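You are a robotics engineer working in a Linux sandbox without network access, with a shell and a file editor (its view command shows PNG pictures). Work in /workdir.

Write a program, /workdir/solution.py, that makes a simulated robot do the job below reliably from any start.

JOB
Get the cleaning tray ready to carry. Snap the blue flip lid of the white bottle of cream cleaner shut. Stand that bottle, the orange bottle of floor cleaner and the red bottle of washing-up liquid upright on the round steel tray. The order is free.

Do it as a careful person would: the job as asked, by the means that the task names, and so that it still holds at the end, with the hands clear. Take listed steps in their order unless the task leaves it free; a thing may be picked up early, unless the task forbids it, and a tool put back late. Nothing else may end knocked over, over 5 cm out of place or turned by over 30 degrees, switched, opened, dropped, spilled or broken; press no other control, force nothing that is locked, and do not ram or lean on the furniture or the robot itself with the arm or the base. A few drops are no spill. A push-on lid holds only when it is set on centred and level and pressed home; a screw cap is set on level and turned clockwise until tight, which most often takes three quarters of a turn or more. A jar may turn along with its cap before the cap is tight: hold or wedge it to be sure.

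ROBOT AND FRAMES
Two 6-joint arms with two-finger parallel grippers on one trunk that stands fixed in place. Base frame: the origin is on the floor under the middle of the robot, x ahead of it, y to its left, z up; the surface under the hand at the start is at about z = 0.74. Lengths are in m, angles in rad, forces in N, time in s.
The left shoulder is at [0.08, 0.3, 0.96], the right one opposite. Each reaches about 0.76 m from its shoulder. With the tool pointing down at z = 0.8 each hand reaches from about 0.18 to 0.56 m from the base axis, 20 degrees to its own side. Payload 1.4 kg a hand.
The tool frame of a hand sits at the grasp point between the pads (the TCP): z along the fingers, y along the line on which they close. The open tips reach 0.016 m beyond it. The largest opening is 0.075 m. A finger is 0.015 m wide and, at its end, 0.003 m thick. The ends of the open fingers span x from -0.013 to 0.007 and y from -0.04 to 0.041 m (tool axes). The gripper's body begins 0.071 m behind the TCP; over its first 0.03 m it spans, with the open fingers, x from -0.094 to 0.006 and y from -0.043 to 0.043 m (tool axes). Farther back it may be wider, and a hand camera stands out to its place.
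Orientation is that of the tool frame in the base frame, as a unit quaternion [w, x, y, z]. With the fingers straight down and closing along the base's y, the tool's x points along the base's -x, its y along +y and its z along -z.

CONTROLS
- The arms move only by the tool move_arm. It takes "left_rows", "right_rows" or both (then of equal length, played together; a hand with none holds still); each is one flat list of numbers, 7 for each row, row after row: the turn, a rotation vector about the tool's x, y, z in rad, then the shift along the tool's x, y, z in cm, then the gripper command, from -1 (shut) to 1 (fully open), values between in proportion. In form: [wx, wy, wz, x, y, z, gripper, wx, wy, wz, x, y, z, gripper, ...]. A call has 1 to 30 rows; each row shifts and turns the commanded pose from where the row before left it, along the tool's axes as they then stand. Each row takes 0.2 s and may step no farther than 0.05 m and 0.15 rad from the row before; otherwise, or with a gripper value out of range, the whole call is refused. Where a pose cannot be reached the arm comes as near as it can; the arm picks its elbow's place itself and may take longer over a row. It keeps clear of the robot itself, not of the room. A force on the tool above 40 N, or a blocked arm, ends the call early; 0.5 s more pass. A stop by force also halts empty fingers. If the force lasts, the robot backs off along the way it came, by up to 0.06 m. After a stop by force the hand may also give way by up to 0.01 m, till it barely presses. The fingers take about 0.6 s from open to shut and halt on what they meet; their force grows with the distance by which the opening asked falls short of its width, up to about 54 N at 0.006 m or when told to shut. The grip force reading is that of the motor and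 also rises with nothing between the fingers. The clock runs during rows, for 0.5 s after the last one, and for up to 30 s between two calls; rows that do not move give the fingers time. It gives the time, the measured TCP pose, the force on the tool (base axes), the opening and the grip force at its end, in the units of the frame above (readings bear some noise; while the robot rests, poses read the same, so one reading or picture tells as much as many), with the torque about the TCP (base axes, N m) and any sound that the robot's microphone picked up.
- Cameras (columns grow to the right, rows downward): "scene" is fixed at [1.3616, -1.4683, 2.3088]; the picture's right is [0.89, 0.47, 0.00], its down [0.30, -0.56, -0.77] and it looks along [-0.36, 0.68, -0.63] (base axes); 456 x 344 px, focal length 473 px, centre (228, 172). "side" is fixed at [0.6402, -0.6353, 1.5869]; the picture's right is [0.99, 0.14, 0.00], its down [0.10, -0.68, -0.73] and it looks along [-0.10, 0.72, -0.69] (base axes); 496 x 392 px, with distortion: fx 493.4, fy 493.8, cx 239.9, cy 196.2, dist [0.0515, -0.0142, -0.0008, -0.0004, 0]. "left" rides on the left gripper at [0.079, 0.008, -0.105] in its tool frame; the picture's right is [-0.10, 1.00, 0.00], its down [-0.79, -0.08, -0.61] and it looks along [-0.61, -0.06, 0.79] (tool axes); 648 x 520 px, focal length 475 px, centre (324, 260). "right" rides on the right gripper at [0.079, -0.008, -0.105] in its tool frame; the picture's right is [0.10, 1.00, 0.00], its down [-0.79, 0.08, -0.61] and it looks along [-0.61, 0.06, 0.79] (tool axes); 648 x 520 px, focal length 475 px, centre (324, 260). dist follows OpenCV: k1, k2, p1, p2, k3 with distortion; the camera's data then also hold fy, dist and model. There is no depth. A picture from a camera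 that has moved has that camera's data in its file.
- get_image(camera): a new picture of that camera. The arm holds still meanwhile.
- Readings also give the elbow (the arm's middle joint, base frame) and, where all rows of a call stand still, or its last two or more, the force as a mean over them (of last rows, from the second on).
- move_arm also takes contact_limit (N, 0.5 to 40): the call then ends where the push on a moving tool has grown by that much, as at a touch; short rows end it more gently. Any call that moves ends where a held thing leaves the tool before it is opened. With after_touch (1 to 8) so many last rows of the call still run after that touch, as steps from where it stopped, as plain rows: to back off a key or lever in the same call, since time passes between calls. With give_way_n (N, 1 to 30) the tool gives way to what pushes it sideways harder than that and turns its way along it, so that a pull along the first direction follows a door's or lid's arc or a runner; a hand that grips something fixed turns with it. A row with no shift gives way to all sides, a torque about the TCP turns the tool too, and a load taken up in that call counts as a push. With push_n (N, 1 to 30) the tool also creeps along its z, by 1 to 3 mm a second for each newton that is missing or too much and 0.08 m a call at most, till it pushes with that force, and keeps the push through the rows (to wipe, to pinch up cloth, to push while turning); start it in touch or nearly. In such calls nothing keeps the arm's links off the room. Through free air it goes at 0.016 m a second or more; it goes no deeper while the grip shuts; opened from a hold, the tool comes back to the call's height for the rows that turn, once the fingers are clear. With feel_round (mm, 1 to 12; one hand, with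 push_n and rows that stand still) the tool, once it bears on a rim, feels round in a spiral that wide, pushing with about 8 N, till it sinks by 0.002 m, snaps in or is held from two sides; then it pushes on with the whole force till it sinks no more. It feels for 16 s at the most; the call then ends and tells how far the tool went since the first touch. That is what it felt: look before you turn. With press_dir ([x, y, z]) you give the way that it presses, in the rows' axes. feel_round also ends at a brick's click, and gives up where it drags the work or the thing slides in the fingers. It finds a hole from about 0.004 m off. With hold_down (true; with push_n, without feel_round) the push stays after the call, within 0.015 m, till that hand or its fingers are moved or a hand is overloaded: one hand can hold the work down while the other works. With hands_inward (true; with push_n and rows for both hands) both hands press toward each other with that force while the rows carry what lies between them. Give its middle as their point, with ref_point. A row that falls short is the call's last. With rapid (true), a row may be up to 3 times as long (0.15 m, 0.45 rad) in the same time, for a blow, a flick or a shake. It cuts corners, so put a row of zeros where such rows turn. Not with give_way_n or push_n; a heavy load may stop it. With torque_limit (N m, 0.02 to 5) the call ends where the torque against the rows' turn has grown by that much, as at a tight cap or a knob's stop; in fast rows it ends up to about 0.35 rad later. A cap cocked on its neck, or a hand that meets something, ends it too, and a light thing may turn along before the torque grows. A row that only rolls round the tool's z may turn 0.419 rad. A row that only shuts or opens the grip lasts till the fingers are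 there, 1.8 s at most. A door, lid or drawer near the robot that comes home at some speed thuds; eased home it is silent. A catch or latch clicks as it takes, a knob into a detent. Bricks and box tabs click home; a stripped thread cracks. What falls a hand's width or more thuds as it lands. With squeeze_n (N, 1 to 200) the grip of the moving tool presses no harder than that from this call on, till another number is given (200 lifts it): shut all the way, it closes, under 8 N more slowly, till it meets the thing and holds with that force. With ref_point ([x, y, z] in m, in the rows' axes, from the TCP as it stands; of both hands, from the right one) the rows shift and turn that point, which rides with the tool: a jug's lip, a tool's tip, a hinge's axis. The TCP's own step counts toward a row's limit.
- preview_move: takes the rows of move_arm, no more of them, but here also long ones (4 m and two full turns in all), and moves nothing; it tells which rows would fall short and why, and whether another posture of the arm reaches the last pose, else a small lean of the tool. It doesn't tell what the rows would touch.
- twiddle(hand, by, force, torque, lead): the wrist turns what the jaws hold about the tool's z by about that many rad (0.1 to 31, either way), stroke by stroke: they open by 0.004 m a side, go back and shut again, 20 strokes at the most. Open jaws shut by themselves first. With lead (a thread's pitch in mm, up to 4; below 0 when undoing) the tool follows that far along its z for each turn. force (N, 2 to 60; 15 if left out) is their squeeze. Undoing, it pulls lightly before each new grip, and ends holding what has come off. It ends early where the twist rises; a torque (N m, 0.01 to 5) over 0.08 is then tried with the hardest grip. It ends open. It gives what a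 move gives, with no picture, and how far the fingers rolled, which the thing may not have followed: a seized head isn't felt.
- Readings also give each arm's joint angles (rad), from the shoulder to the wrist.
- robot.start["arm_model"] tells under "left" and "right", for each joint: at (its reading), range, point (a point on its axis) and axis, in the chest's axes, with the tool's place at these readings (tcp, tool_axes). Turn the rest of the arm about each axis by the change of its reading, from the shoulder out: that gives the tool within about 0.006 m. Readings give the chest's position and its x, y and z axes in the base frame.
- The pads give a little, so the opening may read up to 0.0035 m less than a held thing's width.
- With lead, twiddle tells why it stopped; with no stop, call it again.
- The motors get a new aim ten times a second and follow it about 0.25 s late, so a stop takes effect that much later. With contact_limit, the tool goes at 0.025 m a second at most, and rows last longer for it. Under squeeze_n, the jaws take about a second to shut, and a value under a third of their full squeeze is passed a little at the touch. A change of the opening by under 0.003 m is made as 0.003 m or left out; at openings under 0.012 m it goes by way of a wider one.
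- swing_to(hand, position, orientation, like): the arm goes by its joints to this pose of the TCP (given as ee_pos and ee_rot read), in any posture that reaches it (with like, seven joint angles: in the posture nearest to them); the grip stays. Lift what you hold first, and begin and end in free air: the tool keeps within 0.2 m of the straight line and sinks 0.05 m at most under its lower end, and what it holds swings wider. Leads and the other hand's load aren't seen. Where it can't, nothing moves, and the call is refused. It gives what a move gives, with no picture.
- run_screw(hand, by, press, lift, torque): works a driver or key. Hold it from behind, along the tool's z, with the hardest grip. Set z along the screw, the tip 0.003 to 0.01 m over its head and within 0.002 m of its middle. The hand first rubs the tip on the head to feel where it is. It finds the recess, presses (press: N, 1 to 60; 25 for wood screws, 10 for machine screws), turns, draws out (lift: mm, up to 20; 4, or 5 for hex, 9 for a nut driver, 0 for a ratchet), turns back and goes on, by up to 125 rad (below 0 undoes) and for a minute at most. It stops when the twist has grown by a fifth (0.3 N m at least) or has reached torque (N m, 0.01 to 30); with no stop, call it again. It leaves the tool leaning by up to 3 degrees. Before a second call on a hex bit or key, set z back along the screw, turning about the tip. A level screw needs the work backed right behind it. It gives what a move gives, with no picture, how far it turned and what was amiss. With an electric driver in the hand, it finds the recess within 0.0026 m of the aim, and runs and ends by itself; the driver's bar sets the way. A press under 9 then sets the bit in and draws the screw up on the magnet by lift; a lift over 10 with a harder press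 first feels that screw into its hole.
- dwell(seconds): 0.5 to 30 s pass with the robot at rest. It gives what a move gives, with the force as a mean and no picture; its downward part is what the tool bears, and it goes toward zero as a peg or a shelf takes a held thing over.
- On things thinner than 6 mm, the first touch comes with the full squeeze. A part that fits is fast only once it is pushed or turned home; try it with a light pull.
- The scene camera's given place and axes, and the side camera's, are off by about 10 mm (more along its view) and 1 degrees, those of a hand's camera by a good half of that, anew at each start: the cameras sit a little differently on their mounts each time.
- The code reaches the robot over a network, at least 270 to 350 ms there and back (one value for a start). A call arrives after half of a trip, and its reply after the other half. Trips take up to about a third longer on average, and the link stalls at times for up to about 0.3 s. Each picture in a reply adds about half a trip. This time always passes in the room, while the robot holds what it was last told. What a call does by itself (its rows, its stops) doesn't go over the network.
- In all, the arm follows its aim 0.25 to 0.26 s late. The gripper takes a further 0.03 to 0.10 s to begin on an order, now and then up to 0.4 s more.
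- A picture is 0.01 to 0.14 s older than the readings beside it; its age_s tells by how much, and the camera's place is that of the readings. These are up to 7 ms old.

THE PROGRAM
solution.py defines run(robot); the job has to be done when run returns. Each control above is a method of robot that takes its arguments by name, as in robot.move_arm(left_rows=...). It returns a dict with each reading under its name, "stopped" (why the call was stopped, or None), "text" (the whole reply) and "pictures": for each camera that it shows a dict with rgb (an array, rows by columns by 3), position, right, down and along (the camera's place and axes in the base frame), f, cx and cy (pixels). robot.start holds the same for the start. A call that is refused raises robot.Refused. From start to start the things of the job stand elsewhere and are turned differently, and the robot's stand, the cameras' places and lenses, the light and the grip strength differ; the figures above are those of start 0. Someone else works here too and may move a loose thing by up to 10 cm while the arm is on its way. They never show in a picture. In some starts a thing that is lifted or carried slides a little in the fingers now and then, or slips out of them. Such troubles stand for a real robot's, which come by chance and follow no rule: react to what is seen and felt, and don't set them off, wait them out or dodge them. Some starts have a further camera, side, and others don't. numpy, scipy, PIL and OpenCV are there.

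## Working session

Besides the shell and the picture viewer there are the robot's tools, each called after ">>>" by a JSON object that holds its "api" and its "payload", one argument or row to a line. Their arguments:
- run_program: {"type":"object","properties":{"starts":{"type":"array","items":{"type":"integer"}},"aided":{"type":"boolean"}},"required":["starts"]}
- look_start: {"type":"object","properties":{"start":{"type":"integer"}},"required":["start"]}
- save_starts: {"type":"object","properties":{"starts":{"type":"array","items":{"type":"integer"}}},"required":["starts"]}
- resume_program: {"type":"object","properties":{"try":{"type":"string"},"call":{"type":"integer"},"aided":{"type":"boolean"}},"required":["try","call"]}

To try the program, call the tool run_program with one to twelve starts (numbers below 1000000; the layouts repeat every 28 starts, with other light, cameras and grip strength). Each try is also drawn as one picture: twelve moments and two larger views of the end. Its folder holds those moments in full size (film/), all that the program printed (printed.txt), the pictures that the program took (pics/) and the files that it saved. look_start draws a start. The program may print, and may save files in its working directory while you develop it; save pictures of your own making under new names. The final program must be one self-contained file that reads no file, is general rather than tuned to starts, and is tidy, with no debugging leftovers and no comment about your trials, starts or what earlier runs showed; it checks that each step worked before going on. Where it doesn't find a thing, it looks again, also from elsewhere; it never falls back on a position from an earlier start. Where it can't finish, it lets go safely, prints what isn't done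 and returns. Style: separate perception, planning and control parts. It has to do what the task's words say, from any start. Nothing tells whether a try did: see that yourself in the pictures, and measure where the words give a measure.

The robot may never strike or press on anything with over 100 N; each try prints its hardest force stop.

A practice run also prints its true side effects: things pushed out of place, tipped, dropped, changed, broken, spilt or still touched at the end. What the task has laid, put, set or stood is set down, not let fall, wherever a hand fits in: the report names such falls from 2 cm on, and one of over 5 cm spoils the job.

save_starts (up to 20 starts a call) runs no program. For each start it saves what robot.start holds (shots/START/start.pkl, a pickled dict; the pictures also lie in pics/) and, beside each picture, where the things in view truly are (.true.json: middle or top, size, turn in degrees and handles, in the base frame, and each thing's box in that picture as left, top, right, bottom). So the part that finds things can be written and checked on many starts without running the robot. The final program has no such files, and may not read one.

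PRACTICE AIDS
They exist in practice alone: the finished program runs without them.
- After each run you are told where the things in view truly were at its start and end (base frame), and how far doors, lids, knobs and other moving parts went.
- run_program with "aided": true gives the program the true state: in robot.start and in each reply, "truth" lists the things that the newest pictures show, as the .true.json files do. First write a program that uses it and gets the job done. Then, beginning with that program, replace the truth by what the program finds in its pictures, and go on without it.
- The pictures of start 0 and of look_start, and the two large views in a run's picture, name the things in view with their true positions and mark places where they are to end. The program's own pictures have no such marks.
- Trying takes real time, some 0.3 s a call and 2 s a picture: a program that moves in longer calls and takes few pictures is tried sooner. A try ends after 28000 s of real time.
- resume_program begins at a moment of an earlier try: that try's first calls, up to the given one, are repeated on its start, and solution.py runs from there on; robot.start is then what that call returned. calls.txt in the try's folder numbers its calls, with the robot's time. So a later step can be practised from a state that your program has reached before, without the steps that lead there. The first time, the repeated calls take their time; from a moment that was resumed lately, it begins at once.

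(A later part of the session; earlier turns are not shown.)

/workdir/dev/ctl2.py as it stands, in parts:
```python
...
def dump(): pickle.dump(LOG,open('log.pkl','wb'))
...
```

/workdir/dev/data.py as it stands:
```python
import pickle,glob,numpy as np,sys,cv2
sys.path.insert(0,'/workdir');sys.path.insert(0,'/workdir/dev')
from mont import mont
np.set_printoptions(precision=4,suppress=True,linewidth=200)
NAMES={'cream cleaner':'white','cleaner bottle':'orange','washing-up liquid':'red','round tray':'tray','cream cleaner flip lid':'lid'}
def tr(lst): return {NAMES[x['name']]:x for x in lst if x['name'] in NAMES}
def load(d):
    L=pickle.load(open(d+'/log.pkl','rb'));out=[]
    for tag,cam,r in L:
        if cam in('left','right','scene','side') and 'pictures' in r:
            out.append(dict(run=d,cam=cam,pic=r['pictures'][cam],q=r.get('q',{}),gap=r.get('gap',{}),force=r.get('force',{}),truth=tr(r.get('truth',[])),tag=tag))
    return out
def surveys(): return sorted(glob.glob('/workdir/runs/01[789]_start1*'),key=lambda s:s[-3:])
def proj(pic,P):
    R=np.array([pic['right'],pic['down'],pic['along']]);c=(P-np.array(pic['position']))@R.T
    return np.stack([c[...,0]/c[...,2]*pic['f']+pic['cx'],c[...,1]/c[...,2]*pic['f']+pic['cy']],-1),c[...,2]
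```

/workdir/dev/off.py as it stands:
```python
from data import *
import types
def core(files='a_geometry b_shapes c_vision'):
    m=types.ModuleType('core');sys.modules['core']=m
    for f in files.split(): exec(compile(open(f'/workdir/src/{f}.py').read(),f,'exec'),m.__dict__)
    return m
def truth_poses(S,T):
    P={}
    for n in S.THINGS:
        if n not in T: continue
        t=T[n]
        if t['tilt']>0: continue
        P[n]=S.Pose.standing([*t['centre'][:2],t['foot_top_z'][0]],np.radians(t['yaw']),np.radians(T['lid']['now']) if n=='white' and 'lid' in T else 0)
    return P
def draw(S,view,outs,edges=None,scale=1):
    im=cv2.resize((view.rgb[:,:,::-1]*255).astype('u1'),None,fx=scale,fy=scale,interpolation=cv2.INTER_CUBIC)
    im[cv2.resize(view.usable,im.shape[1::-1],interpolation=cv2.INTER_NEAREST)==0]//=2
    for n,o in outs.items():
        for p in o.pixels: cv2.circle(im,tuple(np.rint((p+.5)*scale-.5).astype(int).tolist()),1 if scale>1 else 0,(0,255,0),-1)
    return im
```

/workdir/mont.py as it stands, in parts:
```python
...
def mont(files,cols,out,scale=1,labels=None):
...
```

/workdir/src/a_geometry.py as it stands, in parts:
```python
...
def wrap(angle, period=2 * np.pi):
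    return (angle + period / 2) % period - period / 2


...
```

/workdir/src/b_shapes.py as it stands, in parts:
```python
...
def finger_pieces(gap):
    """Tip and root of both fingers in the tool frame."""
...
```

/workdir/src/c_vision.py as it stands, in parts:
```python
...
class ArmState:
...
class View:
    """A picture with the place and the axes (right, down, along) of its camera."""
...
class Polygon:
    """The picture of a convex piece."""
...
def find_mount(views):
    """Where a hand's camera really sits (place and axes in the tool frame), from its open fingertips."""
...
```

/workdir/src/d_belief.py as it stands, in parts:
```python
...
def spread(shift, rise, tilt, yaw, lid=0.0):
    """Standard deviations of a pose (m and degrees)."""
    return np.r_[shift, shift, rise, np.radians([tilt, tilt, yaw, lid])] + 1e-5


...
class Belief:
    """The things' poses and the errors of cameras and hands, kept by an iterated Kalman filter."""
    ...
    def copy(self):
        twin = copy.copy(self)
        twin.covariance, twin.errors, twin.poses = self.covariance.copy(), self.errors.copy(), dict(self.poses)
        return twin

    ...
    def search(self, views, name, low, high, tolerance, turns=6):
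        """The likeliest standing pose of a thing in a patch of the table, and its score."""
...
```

```bash
cd /workdir && cat dev/kin2.py dev/ctl2.py dev/p8.py dev/p9.py dev/p10.py
```

```text
import pickle, time
import cv2
import numpy as np
from scipy.spatial.transform import Rotation

UP = np.array([0.0, 0.0, 1.0])
SIDE = {"left": 1, "right": -1}
UPPER_ARM, FOREARM, FOREARM_KINK = 0.264, np.hypot(0.245, 0.06), np.arctan2(0.06, 0.245)
SHOULDER_OFFSET, WRIST_LINK, TCP_ALONG, TCP_ACROSS = 0.02, 0.074, 0.1663, 0.044
JOINT_LOW = np.array([-2.5, -1.535, 0.30, -1.535, -1.53, -1.92])
JOINT_HIGH = np.array([2.5, 2.059, 3.054, 1.535, 1.53, 1.92])
STIFFNESS = np.array([80.0, 80.0, 80.0, 10.0, 10.0, 10.0])
def turn(v): return cv2.Rodrigues(np.asarray(v, float))[0]
def turn_of(R): return Rotation.from_matrix(R).as_rotvec()
def heading(a): return np.array([np.cos(a), np.sin(a), 0.0])
def wrap(a, period=2*np.pi): return (a + period/2) % period - period/2
def tool_axes(azimuth, pitch, roll=0.0):
    z = heading(azimuth)*np.cos(pitch) - UP*np.sin(pitch)
    y = heading(azimuth + np.pi/2)
    return np.stack([np.cross(y, z), y, z], 1) @ turn([0, 0, roll])
def arm_base(hand): return np.array([0.06, 0.3*SIDE[hand], 0.96])
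def chain(hand, q):
    e, n = heading(q[0]), heading(q[0] + np.pi/2)
    lift = lambda a: e*np.cos(a) + UP*np.sin(a)
    a1 = np.pi/2 - q[1]
    shoulder = arm_base(hand) + SHOULDER_OFFSET*e
    elbow = shoulder + UPPER_ARM*lift(a1)
    wrist = elbow + FOREARM*lift(a1 - q[2] + FOREARM_KINK)
    u = lift(a1 - q[2] - q[3]); x0 = np.cross(n, u)
    hub = wrist + WRIST_LINK*u
    z = u*np.cos(q[4]) + n*np.sin(q[4])
    x = x0*np.cos(q[5]) + np.cross(z, x0)*np.sin(q[5])
    R = np.stack([x, np.cross(z, x), z], 1)
    return hub + TCP_ALONG*z + TCP_ACROSS*x, R, np.array([arm_base(hand), shoulder, elbow, wrist, hub, hub]), np.array([UP, n, n, n, -x0, z])
def ik(hand, p, R):
    base = arm_base(hand)
    hub = p - TCP_ALONG*R[:, 2] - TCP_ACROSS*R[:, 0]
    az = np.arctan2(hub[1]-base[1], hub[0]-base[0]); e, n = heading(az), heading(az+np.pi/2)
    z = R[:, 2]; el = np.arctan2(z[2], z@e); u = e*np.cos(el) + UP*np.sin(el)
    w = hub - WRIST_LINK*u - base; r, h = w@e - SHOULDER_OFFSET, w[2]
    c = (r*r + h*h - UPPER_ARM**2 - FOREARM**2)/(2*UPPER_ARM*FOREARM)
    if abs(c) > 1: return None
    bend = np.arccos(c)
    a1 = np.arctan2(h, r) + np.arctan2(FOREARM*np.sin(bend), UPPER_ARM + FOREARM*c)
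    x0 = np.cross(n, u)
    return np.array([az, np.pi/2 - a1, FOREARM_KINK + bend, wrap(a1 - bend - FOREARM_KINK - el), np.arcsin(np.clip(z@n, -1, 1)), np.arctan2(R[:, 0]@np.cross(z, x0), R[:, 0]@x0)])
def read_q(hand, j):
    s = -SIDE[hand]; return np.array([s*j[0], j[1], j[3], j[4], s*(np.pi/2 - j[5]), s*j[6]])
def robot_q(hand, q):
    s = -SIDE[hand]; return [float(v) for v in (s*q[0], q[1], 0, q[2], q[3], np.pi/2 - s*q[4], s*q[5])]
def torques(hand, q, force, at=np.zeros(3)):
    p, R, pts, axes = chain(hand, q)
    return np.sum(axes*np.cross(p + R@at - pts, force), 1)
def quat_to_R(q): return Rotation.from_quat([q[1],q[2],q[3],q[0]]).as_matrix()
def R_to_quat(R):
    x,y,z,w=Rotation.from_matrix(R).as_quat(); return [float(w),float(x),float(y),float(z)]
np.set_printoptions(precision=4,suppress=True,linewidth=200)
LOG=[];ARMS={}
class Arm:
    def __init__(s,robot,hand):
        s.robot=robot;s.hand=hand;s.grip=1.;s.read(robot.start);s.qc=s.q.copy();s.qd=s.q.copy();s.force=np.zeros(3);s.at=np.zeros(3);s.trim=np.zeros(6);ARMS[hand]=s
    def read(s,r):
        h=s.hand;s.r=r
        s.p=np.array(r[h+'_ee_pos']);s.R=quat_to_R(r[h+'_ee_rot']);s.F=np.array(r[h+'_ft_force']);s.gap=r[h+'_finger_gap'];s.q=read_q(h,r[h+'_joint angles'])
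    @property
    def cp(s): return chain(s.hand,s.qd)[0]
    @property
    def cR(s): return chain(s.hand,s.qd)[1]
    def go(s,p=None,R=None,force=None,step=.03,astep=.1,tag='',still=0,trim=None,n=1,joint=False,**kw):
        p0,R0=s.cp,s.cR;p=p0 if p is None else np.array(p,float);R=R0 if R is None else R
        f0=s.force;f1=f0 if force is None else np.array(force,float);t0=s.trim;t1=t0 if trim is None else trim
        w=turn_of(R0.T@R);n=max(n,int(np.ceil(max(np.linalg.norm(p-p0)/step,np.linalg.norm(w)/astep,np.linalg.norm(f1-f0)/1.5))))
        rows=[];cp,cR=chain(s.hand,s.qc)[:2];q0=s.qd;q1=ik(s.hand,p,R)
        if joint: n=max(n,int(np.abs(q1-q0).max()/.06)+1)
        for i in range(1,n+1):
            a=i/n;qd=q0+a*(q1-q0) if joint else ik(s.hand,p0+a*(p-p0),R0@turn(a*w))
            qc=qd+torques(s.hand,qd,f0+a*(f1-f0),s.at)/STIFFNESS+t0+a*(t1-t0)
            if (qc<JOINT_LOW).any() or (qc>JOINT_HIGH).any(): print('LIMIT',qc);qc=np.clip(qc,JOINT_LOW,JOINT_HIGH)
            np_,nR=chain(s.hand,qc)[:2];rows.append([*turn_of(cR.T@nR),*(cR.T@(np_-cp)*100),s.grip]);cp,cR=np_,nR
        rows+=[[0]*6+[s.grip]]*still
        for i in range(0,len(rows),30):
            r=s.robot.move_arm(**{s.hand+'_rows':[float(v) for x in rows[i:i+30] for v in x]},**kw)
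        s.qd,s.qc,s.force,s.trim=qd,qc,f1,t1;s.read(r);s.show(tag)
        if r['stopped']:
            s.dwell_resync()
        return r
    def dwell_resync(s):
        s.qc=read_q(s.hand,s.robot.dwell(seconds=.5)[s.hand+'_joint angles'])
        p,R=chain(s.hand,s.qc)[:2]
        s.read(s.robot.swing_to(hand=s.hand,position=[float(v) for v in p],orientation=R_to_quat(R),like=robot_q(s.hand,s.qc)))
        s.qd=s.qc.copy();f=s.force;s.force=np.zeros(3);s.trim=np.zeros(6);s.show('resync');s.blocked=True
    def hop(s,p=None,R=None,force=None,trim=None,tag='hop'):
        p=s.cp if p is None else np.array(p,float);R=s.cR if R is None else R
        if force is not None: s.force=np.array(force,float)
        if trim is not None: s.trim=trim
        s.qd=ik(s.hand,p,R);s.qc=s.qd+torques(s.hand,s.qd,s.force,s.at)/STIFFNESS+s.trim
        if (s.qc<JOINT_LOW).any() or (s.qc>JOINT_HIGH).any(): print('LIMIT',s.qc);s.qc=np.clip(s.qc,JOINT_LOW,JOINT_HIGH)
        p,R=chain(s.hand,s.qc)[:2];t0=s.r['time_s']
        r=s.robot.swing_to(hand=s.hand,position=[float(v) for v in p],orientation=R_to_quat(R),like=robot_q(s.hand,s.qc));s.read(r);s.show(tag+f" T={r['time_s']-t0:.1f} off={np.linalg.norm(p-s.p):.3f}");return r
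    def swing(s,p,R,tag=''): return s.go(p,R,joint=True,tag=tag)
    def settle(s,n=2,tag='settle'):
        for i in range(n):
            if np.linalg.norm(s.cp-s.p)<.002: break
            s.go(trim=s.trim+.8*(s.qd-s.q),tag=tag)
    def setgrip(s,g,n=4,**kw):
        s.grip=g;return s.go(still=n,tag='grip',**kw)
    def show(s,tag):
        r=s.r
        LOG.append((tag,'move',dict(r,hand=s.hand,qc=s.qc.copy(),qd=s.qd.copy(),force=s.force.copy())))
        ex=[x for x in r['text'].split('\n') if not any(k in x for k in ('_ee_','_ft_','finger_gap','gripper_force','joint angles','_elbow','chest','time_s','joints allow','mean force','stops so far'))]
        if ex: print('   !!',ex)
        print(f"{tag} {s.hand[0]}",s.p.round(3),'dp',((s.p-s.cp)*1000).round(1),'dq',np.degrees(s.q-s.qd).round(1),'F',s.F,s.gap)
def snap(robot,cam,tag=''):
    r=robot.get_image(camera=cam);r['q']={h:a.q.copy() for h,a in ARMS.items()};r['gap']={h:a.gap for h,a in ARMS.items()};r['force']={h:a.force.copy() for h,a in ARMS.items()};LOG.append((tag,cam,r));return r
def dump(): pickle.dump(LOG,open('log.pkl','wb'))
def truth(r,name): return [x for x in r['truth'] if x['name']==name][0]
def tell(robot,names,cam='side',tag=''):
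    r=snap(robot,cam,tag)
    print('   T',tag,[[t[k] for k in t if k in('centre','yaw','tilt','now','foot_top_z')] for t in [truth(r,n) for n in names]])
    return r
W_,LID,O_,R_,T_='cream cleaner','cream cleaner flip lid','cleaner bottle','washing-up liquid','round tray'
def hops(A,p=None,R=None,force=None,step=.04,astep=.15,tag='hop'):
    p0,R0,f0=A.cp,A.cR,A.force.copy();p=p0 if p is None else np.array(p,float);R=R0 if R is None else R;f1=f0 if force is None else np.array(force,float)
    w=turn_of(R0.T@R);n=max(1,int(np.ceil(max(np.linalg.norm(p-p0)/step,np.linalg.norm(w)/astep,np.linalg.norm(f1-f0)/3))))
    for i in range(1,n+1): r=A.hop(p0+(p-p0)*i/n,R0@turn(w*i/n),f0+(f1-f0)*i/n,tag=tag)
    return r
def resync(A):
    A.qd=A.q.copy();A.force=np.zeros(3);A.trim=np.zeros(6);A.hop()
def fine(A,p,R,n=3):
    hops(A,p,R)
    for i in range(n):
        if np.linalg.norm(A.p-A.cp)<.0015: break
        A.hop(trim=A.trim+.8*(A.qd-A.q))
def setdown(A,z):
    p=A.cp;p[2]=z-.015;hops(A,p,step=.012);p=A.p.copy();A.trim=np.zeros(6);hops(A,p,force=[0,0,0]);A.setgrip(1,n=2)
def run(robot):
  try: run2(robot)
  finally: dump()
def run2(robot):
    A=Arm(robot,'left');B=Arm(robot,'right');Arm.show=lambda s,t:None
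    for X in (A,B):
        X.go(X.cp+[0,0,.08],tag='up');X.go(X.cp+[0,0,.12],tool_axes(0,1.0),tag='up')
    B.swing((.40,-.2,1.09),tool_axes(.9,.95))
    X=A;name=R_;Wt=5.4;z=.952;pitch=.2
    def pose(g):
        d=g-arm_base(X.hand);return tool_axes(np.arctan2(d[1],d[0]),pitch)
    first=True
    for off in [(0,0),(-.045,0),(-.055,0),(-.065,0),(-.075,0),(0,-.06),(0,-.07),(0,-.08),(0,.07),(0,.08),(.06,0)]:
        r=snap(robot,'side');t=truth(r,name);c=np.array(t['centre']);T=np.array(truth(r,T_)['centre'])
        g=np.array([c[0],c[1],z+t['foot_top_z'][0]-.74]);R=pose(g)
        if first: X.swing(g-R[:,2]*.09+[0,0,.06],R);X.go(g-R[:,2]*.05,R)
        fine(X,g,R);X.setgrip(-1);g0=X.gap;p0=X.p.copy()
        hops(X,force=UP*Wt);r=hops(X,g+[0,0,.07 if first else .03]);first=False
        if r['stopped']: print(r['stopped']);return
        d=np.array([T[0]+off[0],T[1]+off[1],X.cp[2]]);hops(X,d,pose(d));d[2]=z+.004+.02;hops(X,d)
        for k in range(4):
            d[2]-=.004;X.hop(d,trim=X.trim+.6*(X.qd-X.q))
        h=truth(snap(robot,'side'),name);snap(robot,'right')
        print('off',off,'gap',g0,'hang tcp',X.p.round(4),'want',d.round(4),'true',h['centre'],h['tilt'],h['foot_top_z'])
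        d[2]-=.008;X.hop(d);hops(X,force=UP*Wt*.5);hops(X,force=UP*0)
        h=truth(snap(robot,'side'),name);print('    down tcp',X.p.round(4),h['centre'],h['tilt'],h['foot_top_z'])
        X.setgrip(1,n=2)
        r=snap(robot,'side');h=truth(r,name);t=truth(r,T_);print('    open tcp',X.p.round(4),h['centre'],h['yaw'],h['tilt'],h['foot_top_z'],'tray',t['centre'],t['tilt'],'rel',np.array(h['centre'])[:2]-t['centre'][:2])
        X.trim=np.zeros(6)
        if h['tilt']>20: return
def run(robot):
  try: run2(robot)
  finally: dump()
def okq(q): return q is not None and (q>JOINT_LOW+.03).all() and (q<JOINT_HIGH-.03).all()
def run2(robot):
    LOG.append(('start','start',robot.start))
    A=Arm(robot,'left');B=Arm(robot,'right');Arm.show=lambda s,t:None
    for X in (A,B):
        p=X.cp.copy();az=np.arctan2(X.cR[1,1],X.cR[0,1])-np.pi/2
        for z in np.linspace(p[2],1.07,6)[1:]:
            for pitch in np.radians(np.arange(90,30,-2)):
                g=np.array([p[0],p[1],z]);R=tool_axes(az,pitch)
                if okq(ik(X.hand,g,R)): break
            X.hop(g,R)
    def out(X,az):
        az=np.radians(az);g=arm_base(X.hand)+.27*heading(az);g[2]=1.09;R=tool_axes(az,np.radians(72))
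        q0,q1=X.qd.copy(),ik(X.hand,g,R);n=int(np.abs(q1-q0).max()/.45)+1
        for i in range(1,n+1): X.hop(*chain(X.hand,q0+(q1-q0)*i/n)[:2])
        snap(robot,X.hand,'survey')
    out(B,-25)
    for az in (-45,-10,25,60): out(A,az)
    snap(robot,'scene','survey')
    if 'side' in robot.start['pictures']: snap(robot,'side','survey')
    for az in (10,45): out(B,az)
def run(robot):
  try: run2(robot)
  finally: dump()
def okq(q): return q is not None and (q>JOINT_LOW+.03).all() and (q<JOINT_HIGH-.03).all()
def run2(robot):
    LOG.append(('start','start',robot.start))
    A=Arm(robot,'left');B=Arm(robot,'right');Arm.show=lambda s,t:None
    for X in (A,B):
        p=X.cp.copy();az=np.arctan2(X.cR[1,1],X.cR[0,1])-np.pi/2
        for z in np.linspace(p[2],1.07,6)[1:]:
            for pitch in np.radians(np.arange(90,30,-2)):
                g=np.array([p[0],p[1],z]);R=tool_axes(az,pitch)
                if okq(ik(X.hand,g,R)): break
            X.hop(g,R)
    def to(X,q1):
        q0=X.qd.copy();n=int(np.abs(q1-q0).max()/.4)+1
        for i in range(1,n+1): X.hop(*chain(X.hand,q0+(q1-q0)*i/n)[:2])
    def out(X,az):
        az=np.radians(az);g=arm_base(X.hand)+.27*heading(az);g[2]=1.09;to(X,ik(X.hand,g,tool_axes(az,np.radians(72))))
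    out(B,-25);r=snap(robot,'scene')
    X=A;c=np.mean([truth(r,n)['centre'] for n in (W_,O_,T_,T_)],0)
    for az in(-30,-10,10): out(X,az);snap(robot,'left','survey')
    for az,rad,z,pitch in [(-20,.3,1.15,55),(-20,.2,1.05,50),(-20,.2,1.05,35),(-20,.3,1.25,45),(20,.3,1.09,60),(35,.42,1.09,55),(10,.45,1.09,58),(-50,.35,1.09,60),(-65,.36,1.09,55),(20,.55,1.09,45),(-20,.2,1.05,50),(-20,.3,1.15,55)]:
        g=arm_base(X.hand)+rad*heading(np.radians(az));g[2]=z;d=c-g;q=ik(X.hand,g,tool_axes(np.arctan2(d[1],d[0]),np.radians(pitch)))
        if not okq(q): print('no',az,rad,q);continue
        to(X,q);snap(robot,'left','posture')
```

```bash
cd /workdir && cat dev/lay.py; python dev/lay.py; cat mont.py; cat last.sh
```

```text
import json,pickle,numpy as np
def layout(s):
    out={}
    for cam in ('scene','side','left','right'):
        t=json.load(open(f'/workdir/shots/{s}/pics/000_{cam}.true.json'))['things']
        for x in t: out.setdefault(x['name'],x)
    return out
if __name__=='__main__':
  B={'L':np.array([.06,.3]),'R':np.array([.06,-.3])}
  for s in range(40):
    L=layout(s);row=f'{s:2d} '
    for k,n in (('W','cream cleaner'),('O','cleaner bottle'),('R','washing-up liquid'),('T','round tray')):
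        c=np.array(L[n]['centre'][:2]);row+=f"{k} {c[0]:.2f},{c[1]:+.2f} y{L[n]['yaw']:+4.0f} [{np.linalg.norm(c-B['L']):.2f} {np.linalg.norm(c-B['R']):.2f}] | "
    print(row,[k for k in L if k not in('cream cleaner','cleaner bottle','washing-up liquid','round tray','lid','cream cleaner flip lid')])
 0 W 0.48,+0.02 y +25 [0.50 0.52] | O 0.55,+0.12 y +38 [0.52 0.64] | R 0.78,+0.21 y +82 [0.73 0.88] | T 0.67,-0.13 y -62 [0.75 0.63] |  []
 1 W 0.49,-0.23 y -23 [0.68 0.43] | O 0.54,+0.10 y  +0 [0.52 0.62] | R 0.79,+0.23 y +69 [0.73 0.90] | T 0.81,-0.11 y -56 [0.85 0.77] |  []
 2 W 0.46,-0.14 y -62 [0.59 0.43] | O 0.52,+0.04 y-108 [0.53 0.57] | R 0.41,+0.24 y-136 [0.36 0.64] | T 0.81,+0.14 y-149 [0.77 0.87] |  []
 3 W 0.53,+0.04 y-166 [0.54 0.58] | O 0.58,+0.14 y -62 [0.55 0.68] | R 0.77,+0.19 y -72 [0.72 0.86] | T 0.76,-0.26 y -58 [0.89 0.70] |  []
 4 W 0.42,+0.36 y+126 [0.37 0.75] | O 0.32,+0.60 y+139 [0.40 0.94] | R 0.29,+0.74 y +55 [0.50 1.07] | T 0.57,+0.71 y-121 [0.66 1.14] |  []
 5 W 0.53,-0.25 y-138 [0.72 0.47] | O 0.49,-0.04 y -88 [0.55 0.51] | R 0.59,+0.22 y+178 [0.54 0.74] | T 0.78,-0.02 y +12 [0.79 0.77] |  []
 6 W 0.67,-0.26 y -78 [0.83 0.61] | O 0.47,-0.10 y -43 [0.57 0.45] | R 0.33,+0.01 y +47 [0.39 0.41] | T 0.71,+0.10 y+162 [0.68 0.77] |  []
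 7 W 0.48,-0.05 y+178 [0.55 0.49] | O 0.59,+0.15 y -33 [0.56 0.70] | R 0.81,+0.38 y  +0 [0.75 1.01] | T 0.80,-0.13 y +96 [0.86 0.76] |  []
 8 W 0.48,+0.04 y -59 [0.49 0.54] | O 0.38,+0.23 y +23 [0.33 0.62] | R 0.35,+0.36 y -44 [0.30 0.72] | T 0.74,+0.09 y -98 [0.71 0.79] |  []
 9 W 0.51,-0.26 y-128 [0.72 0.45] | O 0.58,+0.03 y-173 [0.59 0.62] | R 0.57,+0.20 y +29 [0.52 0.72] | T 0.75,-0.20 y+179 [0.86 0.70] |  []
10 W 0.32,+0.17 y -18 [0.28 0.54] | O 0.49,+0.38 y -88 [0.44 0.80] | R 0.63,+0.48 y -28 [0.60 0.97] | T 0.70,+0.09 y -33 [0.68 0.75] |  []
11 W 0.41,-0.27 y-121 [0.67 0.36] | O 0.49,-0.16 y  -5 [0.63 0.45] | R 0.56,+0.21 y-155 [0.50 0.71] | T 0.82,-0.18 y +58 [0.90 0.77] |  []
12 W 0.51,+0.01 y-134 [0.53 0.55] | O 0.61,+0.14 y -21 [0.58 0.70] | R 0.75,+0.18 y -24 [0.70 0.84] | T 0.76,-0.30 y -29 [0.92 0.70] |  []
13 W 0.48,+0.10 y -37 [0.46 0.58] | O 0.41,+0.20 y +57 [0.36 0.61] | R 0.37,+0.50 y+105 [0.37 0.85] | T 0.69,+0.44 y-100 [0.64 0.97] |  []
14 W 0.55,+0.02 y +36 [0.57 0.59] | O 0.33,+0.12 y  -2 [0.32 0.50] | R 0.18,+0.51 y+137 [0.24 0.81] | T 0.69,+0.30 y +93 [0.63 0.87] |  []
15 W 0.49,-0.16 y -98 [0.63 0.46] | O 0.51,+0.18 y -96 [0.47 0.66] | R 0.35,+0.29 y-174 [0.29 0.66] | T 0.73,+0.14 y +90 [0.69 0.80] |  []
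16 W 0.63,-0.16 y-158 [0.73 0.59] | O 0.48,+0.07 y +73 [0.48 0.56] | R 0.47,+0.24 y -14 [0.42 0.68] | T 0.79,+0.08 y-137 [0.76 0.82] |  []
17 W 0.50,-0.13 y-101 [0.61 0.47] | O 0.32,+0.22 y-180 [0.27 0.58] | R 0.36,+0.30 y+176 [0.30 0.67] | T 0.76,-0.03 y+128 [0.77 0.75] |  []
18 W 0.52,-0.06 y+118 [0.59 0.52] | O 0.52,+0.08 y +98 [0.51 0.60] | R 0.51,+0.21 y  +1 [0.46 0.68] | T 0.79,-0.03 y -75 [0.80 0.78] |  []
19 W 0.49,-0.14 y -84 [0.62 0.46] | O 0.46,+0.23 y+157 [0.41 0.67] | R 0.66,+0.30 y +25 [0.60 0.85] | T 0.74,-0.04 y -63 [0.76 0.73] |  []
20 W 0.63,-0.17 y-100 [0.74 0.59] | O 0.48,-0.07 y -55 [0.56 0.48] | R 0.46,+0.09 y -25 [0.45 0.55] | T 0.67,+0.22 y -27 [0.61 0.80] |  []
21 W 0.52,+0.00 y-151 [0.55 0.55] | O 0.67,+0.16 y +93 [0.62 0.76] | R 0.80,+0.14 y -46 [0.76 0.86] | T 0.76,-0.24 y +70 [0.88 0.70] |  []
22 W 0.46,+0.01 y-164 [0.49 0.51] | O 0.67,+0.12 y  -8 [0.64 0.74] | R 0.80,+0.26 y+139 [0.74 0.93] | T 0.82,-0.19 y -24 [0.91 0.77] |  []
23 W 0.48,-0.23 y-100 [0.67 0.43] | O 0.49,+0.08 y-115 [0.48 0.58] | R 0.49,+0.30 y  +7 [0.43 0.74] | T 0.79,+0.03 y+106 [0.78 0.80] |  []
24 W 0.78,-0.24 y+178 [0.90 0.72] | O 0.57,-0.10 y +84 [0.65 0.55] | R 0.38,+0.14 y +16 [0.36 0.54] | T 0.80,+0.14 y +28 [0.75 0.86] |  []
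25 W 0.43,-0.09 y +12 [0.54 0.43] | O 0.60,+0.09 y +21 [0.58 0.67] | R 0.78,+0.28 y+118 [0.72 0.92] | T 0.75,-0.17 y +28 [0.83 0.70] |  []
26 W 0.46,+0.05 y+157 [0.48 0.53] | O 0.56,+0.11 y +93 [0.54 0.65] | R 0.63,+0.26 y -82 [0.57 0.79] | T 0.69,-0.17 y  -2 [0.79 0.64] |  []
27 W 0.44,-0.32 y +56 [0.73 0.38] | O 0.42,-0.15 y -15 [0.58 0.39] | R 0.58,+0.03 y-129 [0.59 0.62] | T 0.79,-0.26 y -18 [0.92 0.73] |  []
28 W 0.48,+0.02 y +25 [0.50 0.52] | O 0.55,+0.12 y +38 [0.52 0.64] | R 0.78,+0.21 y +82 [0.73 0.88] | T 0.67,-0.13 y -62 [0.75 0.63] |  []
29 W 0.49,-0.23 y -23 [0.68 0.43] | O 0.54,+0.10 y  +0 [0.52 0.62] | R 0.79,+0.23 y +69 [0.73 0.90] | T 0.81,-0.11 y -56 [0.85 0.77] |  []
30 W 0.46,-0.14 y -62 [0.59 0.43] | O 0.52,+0.04 y-108 [0.53 0.57] | R 0.41,+0.24 y-136 [0.36 0.64] | T 0.81,+0.14 y-149 [0.77 0.87] |  []
31 W 0.53,+0.04 y-166 [0.54 0.58] | O 0.58,+0.14 y -62 [0.55 0.68] | R 0.77,+0.19 y -72 [0.72 0.86] | T 0.76,-0.26 y -58 [0.89 0.70] |  []
32 W 0.42,+0.36 y+126 [0.37 0.75] | O 0.32,+0.60 y+138 [0.40 0.94] | R 0.29,+0.74 y +55 [0.50 1.07] | T 0.57,+0.71 y-121 [0.66 1.14] |  []
33 W 0.53,-0.25 y-138 [0.72 0.47] | O 0.49,-0.04 y -88 [0.55 0.51] | R 0.59,+0.22 y+178 [0.54 0.74] | T 0.78,-0.02 y +12 [0.79 0.77] |  []
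34 W 0.67,-0.26 y -78 [0.83 0.61] | O 0.47,-0.10 y -43 [0.57 0.45] | R 0.33,+0.01 y +47 [0.39 0.41] | T 0.71,+0.10 y+162 [0.68 0.77] |  []
35 W 0.48,-0.05 y+178 [0.55 0.49] | O 0.59,+0.15 y -33 [0.56 0.70] | R 0.81,+0.38 y  +0 [0.75 1.01] | T 0.80,-0.13 y +96 [0.86 0.76] |  []
36 W 0.48,+0.04 y -59 [0.49 0.54] | O 0.38,+0.23 y +23 [0.33 0.62] | R 0.35,+0.36 y -44 [0.30 0.72] | T 0.74,+0.09 y -98 [0.71 0.79] |  []
37 W 0.51,-0.26 y-128 [0.72 0.45] | O 0.58,+0.03 y-173 [0.59 0.62] | R 0.57,+0.20 y +29 [0.52 0.72] | T 0.75,-0.20 y+179 [0.86 0.70] |  []
38 W 0.32,+0.17 y -18 [0.28 0.54] | O 0.49,+0.38 y -88 [0.44 0.80] | R 0.63,+0.48 y -28 [0.60 0.97] | T 0.70,+0.09 y -33 [0.68 0.75] |  []
39 W 0.41,-0.27 y-121 [0.67 0.36] | O 0.49,-0.16 y  -5 [0.63 0.45] | R 0.56,+0.21 y-155 [0.50 0.71] | T 0.82,-0.18 y +58 [0.90 0.77] |  []
import cv2,sys,numpy as np,os
def mont(files,cols,out,scale=1,labels=None):
    ims=[]
    for i,f in enumerate(files):
        im=cv2.imread(f) if isinstance(f,str) else f
        if im is None: im=np.zeros((100,100,3),np.uint8)
        im=cv2.resize(im,None,fx=scale,fy=scale,interpolation=cv2.INTER_CUBIC if scale>1 else cv2.INTER_AREA)
        cv2.putText(im,labels[i] if labels else str(f)[-30:],(3,14),0,0.5,(0,255,0),1)
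        ims.append(im)
    H=max(i.shape[0] for i in ims);W=max(i.shape[1] for i in ims)
    rows=(len(ims)+cols-1)//cols
    M=np.zeros((rows*H,cols*W,3),np.uint8)
    for i,im in enumerate(ims):
        M[(i//cols)*H:(i//cols)*H+im.shape[0],(i%cols)*W:(i%cols)*W+im.shape[1]]=im
    cv2.imwrite(out,M)
ls -d runs/*/ | sort -V | tail -${1:-1}
```

View /workdir/start0/pics/000_side.png

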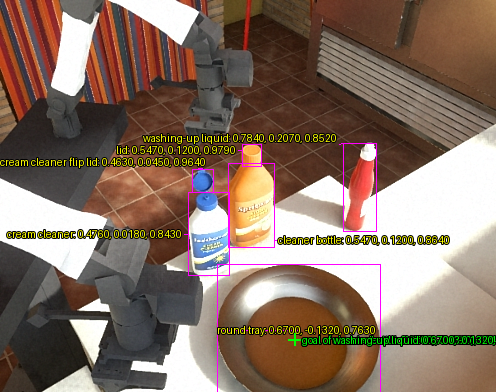

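```bash
cd /workdir && cat > dev/t9.py <<'EOF'
from off import *
import time
S=core('a_geometry b_shapes c_vision d_belief')
def mk(e): return S.View(e['cam'],e['pic'],{h:S.ArmState(e['q'][h],e['gap'][h],0) for h in S.HANDS})
ims=[]
for d in surveys()[int(sys.argv[1])::int(sys.argv[2])]:
    V=load(d);views=[mk(e) for e in V];row=d[-3:]
    for h in S.HANDS:
        vs=[v for v in views if v.camera==h]
        m=S.find_mount(vs)
        row+=f"  {h} {None if m is None else np.r_[m[:3]*1000,np.degrees(m[3:])].round(1)}"
        v=vs[0];im=(np.max([x.rgb for x in vs],0)[:,:,::-1]**.5*255).astype('u1').copy()
        im=cv2.resize(im,None,fx=2,fy=2)
        for p in S.finger_pieces(.075): cv2.polylines(im,[np.rint(S.Polygon(v,p).corners*2+.5).astype(np.int32)],True,(0,255,0),1)
        ims.append(im[480:800,200:1100])
    print(row,flush=True)
mont(ims[:16],2,'/workdir/v/a.png',.8,[str(i) for i in range(99)])
EOF
cd dev && OMP_NUM_THREADS=1 python t9.py 0 1
```

```text
112  left [-2.9  6.2  2.5 -0.  -0.  -0.3]  right [-2.3  1.3  9.6  0.3  0.1 -0.6]
113  left [-2.7 -9.2  5.   0.2  0.   0.1]  right [-1.   2.3 -1.   0.2 -0.  -0.5]
114  left [ 9.  -5.  -6.5 -0.3  0.1  0.7]  right [-6.3 -5.   8.3  0.1 -0.   0.2]
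115  left [ 7.8 -3.1 -0.7  0.1  0.2 -0. ]  right [-5.5  5.  10.4 -0.1  0.  -0.1]
116  left [-2.3  1.  -0.9 -0.1 -0.1  0.1]  right [-2.4  2.8  1.2  0.2 -0.  -0.5]
117  left [-6.9  3.5  9.5 -0.2 -0.   0.1]  right [ 6.2 -4.6 -2.7  1.1  0.1 -1.6]
118  left [-6.   0.6  4.9  0.  -0.1 -0.1]  right [ 1.   5.1 -0.6 -0.   0.  -0.2]
119  left [-9.9 -0.9  9.  -0.2 -0.1  0.3]  right [-6.6 -0.7  6.4  0.1 -0.1 -0.1]
120  left None  right [ 3.6  3.9  0.3 -1.4  0.1  2. ]
121  left [ 1.9 -2.4  4.2  0.2  0.1 -0.3]  right [-8.7  2.4  2.   0.3 -0.2 -0.6]
122  left [ 5.4  0.1 -3.5 -0.   0.1  0. ]  right [-4.   2.   1.7 -0.1 -0.1  0.1]
123  left [-8.7  3.7 12.1 -0.1 -0.  -0.2]  right [ 3.2 -0.   5.2  0.   0.1 -0. ]
124  left [ 2.3  3.  -2.   0.1  0.  -0.3]  right [ 2.   6.1 -1.3  0.1  0.  -0.4]
125  left [ 0.3 -5.2 10.9  0.2  0.2 -0. ]  right [-4.6  2.8 -3.2  0.2 -0.1 -0.5]
126  left [ 6.1  5.1 -1.7  0.2  0.1 -0.5]  right [-2.7  0.1 -1.4 -0.  -0.1  0.1]
127  left [-4.6 -3.3 -0.6 -0.1 -0.1  0.4]  right [-7.   3.1  1.9 -0.1 -0.1  0.1]
128  left [-3.6  0.7  3.7  0.1 -0.  -0.2]  right [ 0.5  1.3  2.8  0.1  0.  -0.1]
129  left [  5.3  -4.5 -12.3  -0.1  -0.    0.5]  right [ 2.3 -1.1  2.2  0.4  0.1 -0.6]
130  left [-2.7 -4.5 -7.2  0.3 -0.2 -0.3]  right [10.6  2.  -2.1 -0.2  0.2  0.1]
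131  left [ 0.4 -0.4  3.6  0.   0.1 -0. ]  right [-2.6 -0.   2.9 -0.6 -0.   1. ]
132  left [ 4.9  7.2  5.4  0.1  0.2 -0.6]  right [-8.4 -0.2  7.7 -0.3 -0.1  0.5]
133  left [-3.4  4.5  5.1 -0.1 -0.  -0.1]  right [ 6.1 -1.7 -2.1 -0.1  0.1  0.3]
134  left [-5.4 -0.3  6.6 -0.1 -0.   0.2]  right [ 7.4  2.3  0.3 -0.4  0.2  0.5]
135  left [-1.   5.7  7.6  0.1  0.1 -0.5]  right [ 2.2 -3.3 -0.7 -0.3  0.   0.6]
136  left [ 4.5  4.5 10.6  0.   0.2 -0.3]  right [ 3.6 -0.4  0.  -0.1  0.1  0.2]
137  left None  right [ 7.3  0.4 -2.4  0.8  0.1 -1.3]
138  left [-8.9  0.4 16.4 -0.2  0.   0.2]  right [ 4.6  2.7 -8.8  0.4 -0.  -0.9]
139  left [ 4.3  1.7  3.  -0.2  0.1  0.2]  right [-7.8  1.1  6.1 -0.4 -0.1  0.6]
```

View /workdir/v/a.png

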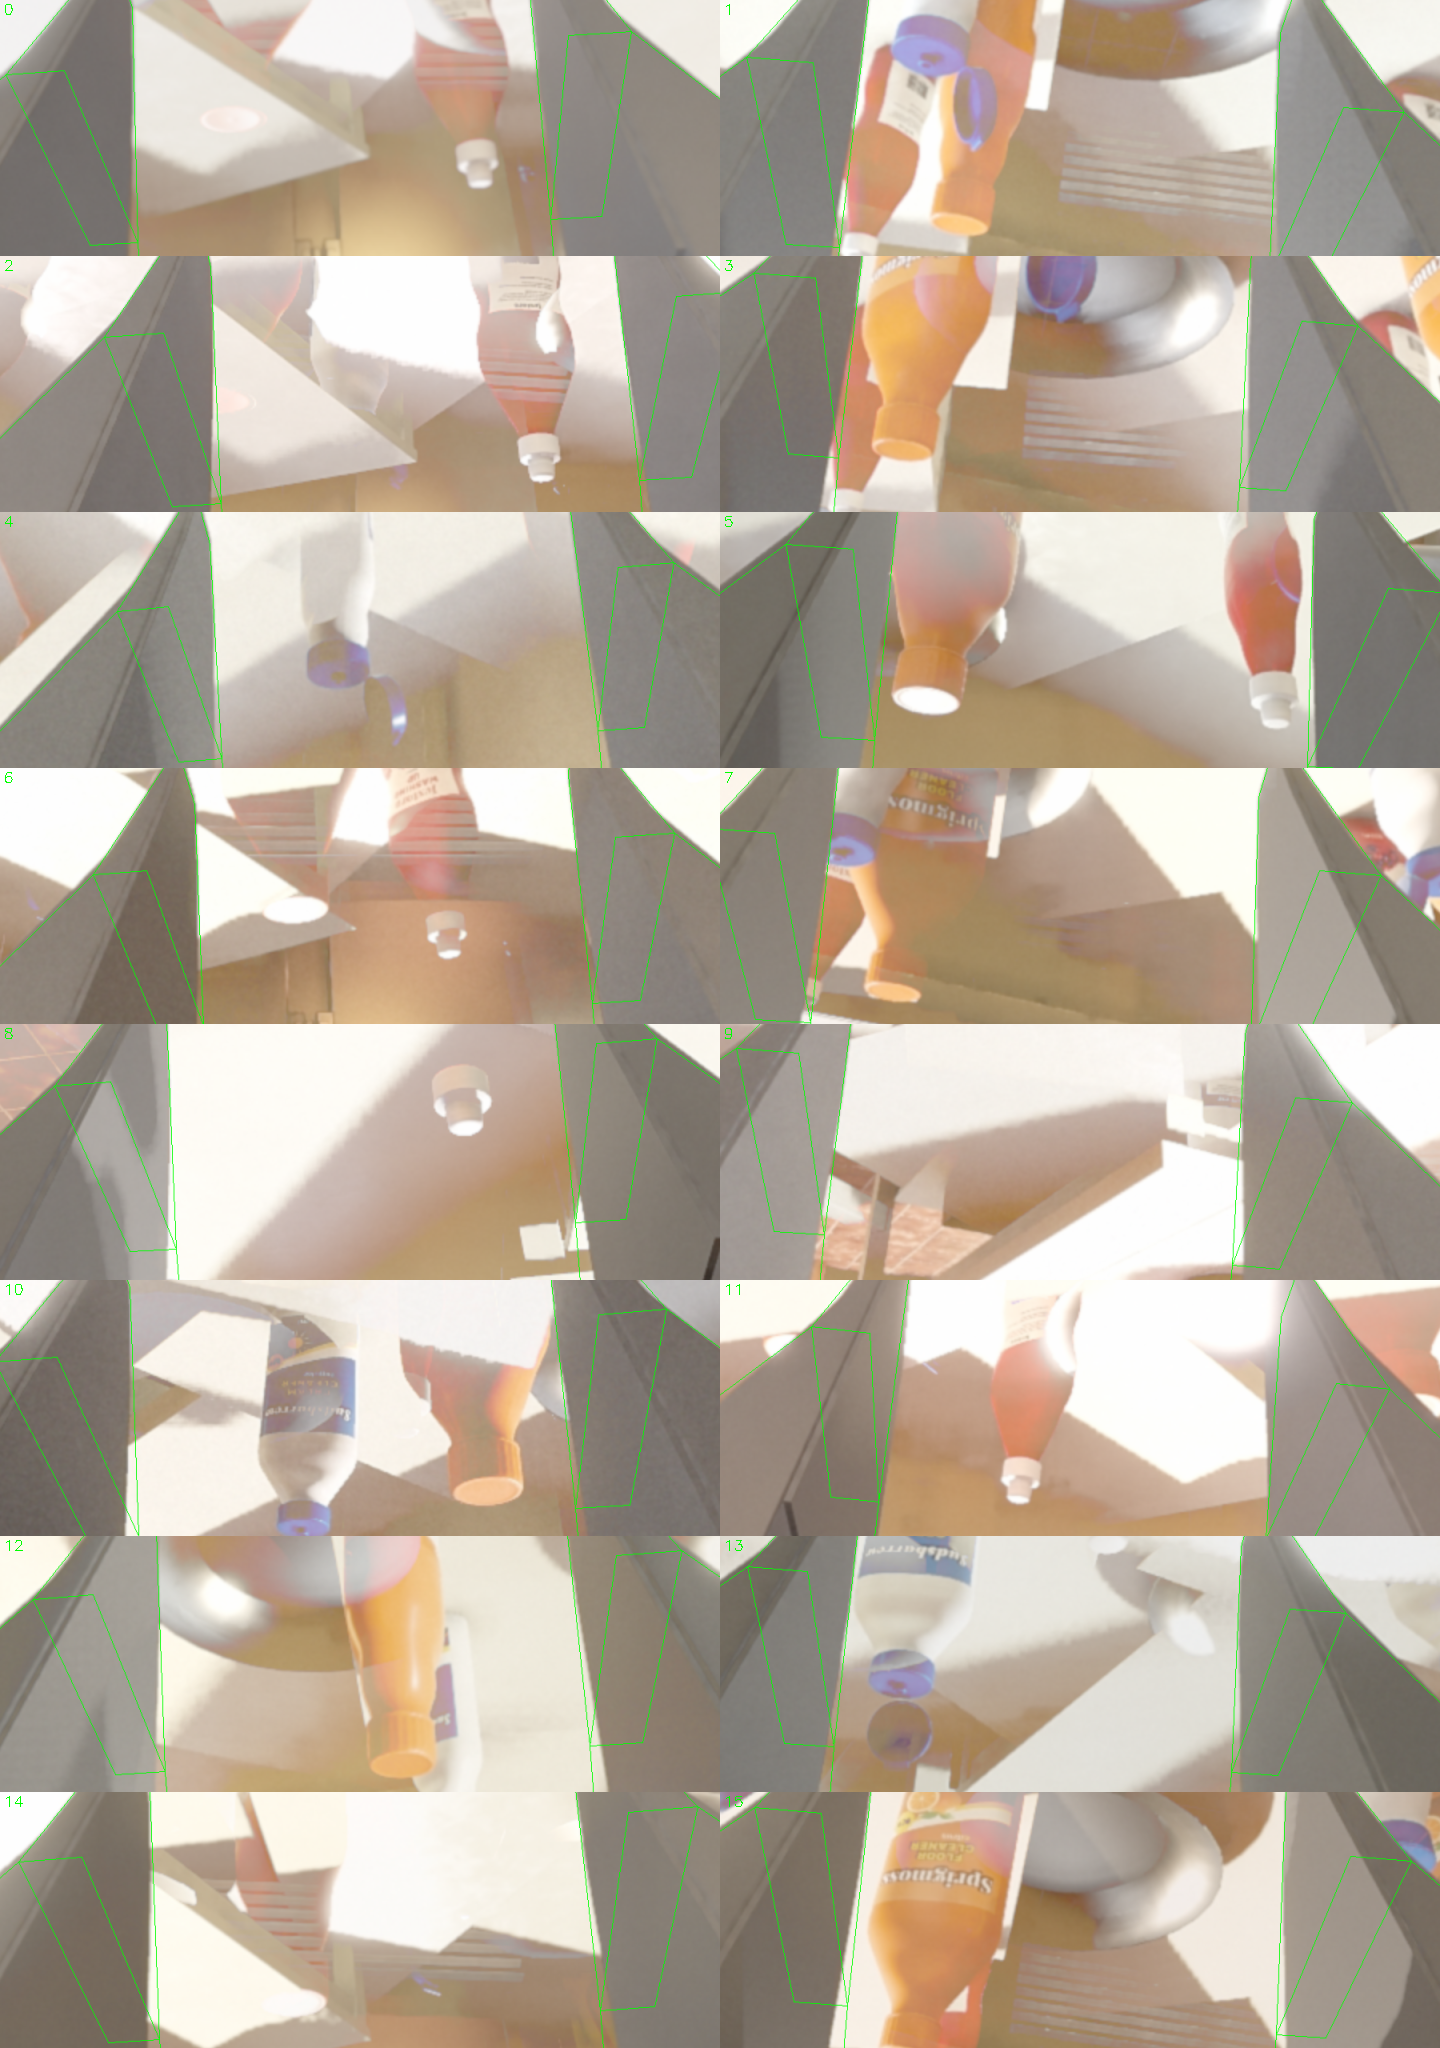

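```bash
cd /workdir && cat > dev/t10.py <<'EOF'
from off import *
import time
S=core('a_geometry b_shapes c_vision d_belief')
def mk(e): return S.View(e['cam'],e['pic'],{h:S.ArmState(e['q'][h],e['gap'][h],0) for h in S.HANDS})
def report(B,P):
    row=''
    for n in S.THINGS:
        p=B.poses[n];e=(p.foot-P[n].foot)*1000;y=np.degrees(S.wrap(p.yaw-P[n].yaw,2*np.pi if n=='white' else np.pi))*(n!='tray')
        row+=f" | {n[0]} {e[0]:3.0f},{e[1]:3.0f} y{y:4.0f} s{B.support.get(n,0):.2f}"
    return row
if __name__=='__main__':
  out={}
  for d in surveys()[int(sys.argv[1])::int(sys.argv[2])]:
    V=load(d);T={}
    for v in V: T.update(v['truth'])
    P=truth_poses(S,T);views=[mk(e) for e in V if e['cam']!='side'];row=d[-3:];t0=time.time()
    B=S.Belief(['scene','side'])
    for h in S.HANDS:
        m=S.find_mount([v for v in views if v.camera==h])
        if m is not None: B.mounts[h]=m
    for n in S.THINGS:
        p,sc=B.search(views,n,(.05,-.7),(1.,.9),.04,3)
        B.put(n,p,S.spread(.02,.002,.3,20,5));B.support[n]=sc
    print(row,report(B,P),round(time.time()-t0,1),flush=True)
    pickle.dump(({n:(p.foot,p.axes,p.lid) for n,p in B.poses.items()},B.mounts),open(f'/tmp/s{d[-3:]}.pkl','wb'))
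EOF
cd dev && (OMP_NUM_THREADS=1 python t10.py 0 2 > /tmp/a.txt & OMP_NUM_THREADS=1 python t10.py 1 2 > /tmp/b.txt; wait); sort /tmp/a.txt /tmp/b.txt
```

```text
112  | w  -6, 20 y  35 s1.44 | o -35, 38 y  22 s1.27 | r -32, 29 y -22 s1.02 | t -20, 26 y   0 s2.19 11.4
113  | w  23,  2 y  23 s1.23 | o  -1,-15 y   0 s2.37 | r -14,  9 y  -9 s1.15 | t -11,  6 y   0 s2.09 11.5
114  | w -17,-19 y   2 s1.38 | o -14,  9 y -12 s1.93 | r -16, 23 y  16 s1.37 | t   6,  1 y  -0 s1.52 11.4
115  | w  16, -2 y -14 s1.02 | o -15,  7 y   2 s1.59 | r -19,-10 y  12 s0.71 | t -29, -2 y   0 s2.26 11.9
116  | w  -8,-18 y  -6 s1.09 | o -15,  6 y -19 s0.95 | r   2,  2 y   5 s0.91 | t  -2, 27 y  -0 s1.20 11.3
117  | w  10,-37 y  18 s0.75 | o  -7, -9 y  28 s1.80 | r   4, -5 y   2 s1.80 | t  -0,-13 y  -0 s2.36 11.8
118  | w  34,-23 y  18 s1.12 | o  15,-21 y -17 s2.14 | r   3, -5 y  13 s1.51 | t  33, -8 y   0 s2.14 11.1
119  | w  15, -3 y   2 s1.55 | o  31,  4 y  33 s1.59 | r  18, 14 y   0 s0.59 | t  12,-17 y   0 s2.16 11.6
120  | w  -2, 21 y  -1 s1.33 | o -24, 21 y -23 s1.08 | r   2, 16 y -75 s0.31 | t  10, -4 y  -0 s2.14 10.9
121  | w  12,-35 y   8 s1.15 | o  10, -3 y  -7 s1.60 | r   5, 12 y -29 s1.36 | t  10,-19 y   0 s2.18 11.0
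122  | w  11, -3 y  18 s0.76 | o  22,  5 y -32 s1.52 | r  16,  6 y -32 s0.83 | t  11, 14 y   0 s2.30 10.8
123  | w  19, 10 y   1 s1.02 | o   9,  6 y   5 s1.84 | r  -2,  0 y -25 s1.47 | t -16, 26 y  -0 s1.85 11.5
124  | w  11,  7 y  14 s1.13 | o  14, 11 y  21 s1.42 | r  10,  0 y  24 s0.95 | t  -2, -3 y   0 s2.29 11.1
125  | w  15, 22 y -23 s0.92 | o  13,-12 y   3 s1.08 | r  17, -2 y -45 s0.99 | t  37,  3 y  -0 s1.77 10.5
126  | w   1,  3 y  24 s0.98 | o  -6,  1 y   2 s1.37 | r  -1, 13 y -17 s0.41 | t   1,  6 y   0 s2.74 9.7
127  | w -18,-10 y -22 s1.04 | o  -5, -8 y -24 s1.81 | r  -4, 18 y  54 s0.49 | t  -7,-16 y  -0 s2.10 9.5
128  | w   9, 34 y -22 s1.21 | o  -2, 12 y -13 s2.01 | r  21, 20 y  14 s1.05 | t -20, 17 y  -0 s1.99 11.2
129  | w  13, 12 y-139 s0.98 | o   5, 19 y   0 s0.87 | r  13, 10 y   4 s0.60 | t   3, 35 y   0 s1.67 10.3
130  | w  22,-26 y   2 s1.76 | o   6,-30 y  22 s1.35 | r  -1, -4 y  -1 s1.32 | t -30,-12 y   0 s1.76 11.0
131  | w  -9, 15 y  24 s0.63 | o  -0,  3 y  23 s1.52 | r -14, 10 y -25 s1.02 | t -31, 26 y   0 s1.92 10.4
132  | w  12,-11 y -20 s1.34 | o   6, -1 y  -5 s2.29 | r  13,-11 y -35 s1.43 | t  -4, 13 y   0 s2.43 12.3
133  | w  -5, 24 y -29 s0.86 | o -54, 32 y  27 s1.01 | r  -9, 23 y -14 s0.56 | t -48, 12 y  -0 s2.15 10.8
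134  | w  -8,  3 y -16 s1.46 | o  -5,-18 y   8 s1.24 | r -15,-17 y -19 s1.00 | t  -4,-15 y   0 s2.24 11.7
135  | w  -3, -5 y -20 s0.84 | o   4,-16 y  -5 s2.28 | r   6,-25 y  -7 s1.67 | t -43,-16 y   0 s2.27 10.2
136  | w -14, -2 y   2 s1.30 | o -28, -7 y -24 s1.67 | r   3,  4 y -16 s1.46 | t -34, -4 y  -0 s2.14 11.1
137  | w -23,  1 y -12 s1.41 | o -32, -2 y -21 s1.74 | r -50, 13 y   2 s1.81 | t -55, 23 y  -0 s2.55 11.6
138  | w   1,  3 y  23 s1.42 | o  -5, -7 y  27 s1.77 | r  18, -2 y -38 s1.11 | t   3,-29 y   0 s2.67 11.6
139  | w   3,-19 y   4 s0.95 | o -17,-13 y  15 s1.42 | r -11,-25 y   9 s0.94 | t -60,-18 y   0 s1.96 10.9
```

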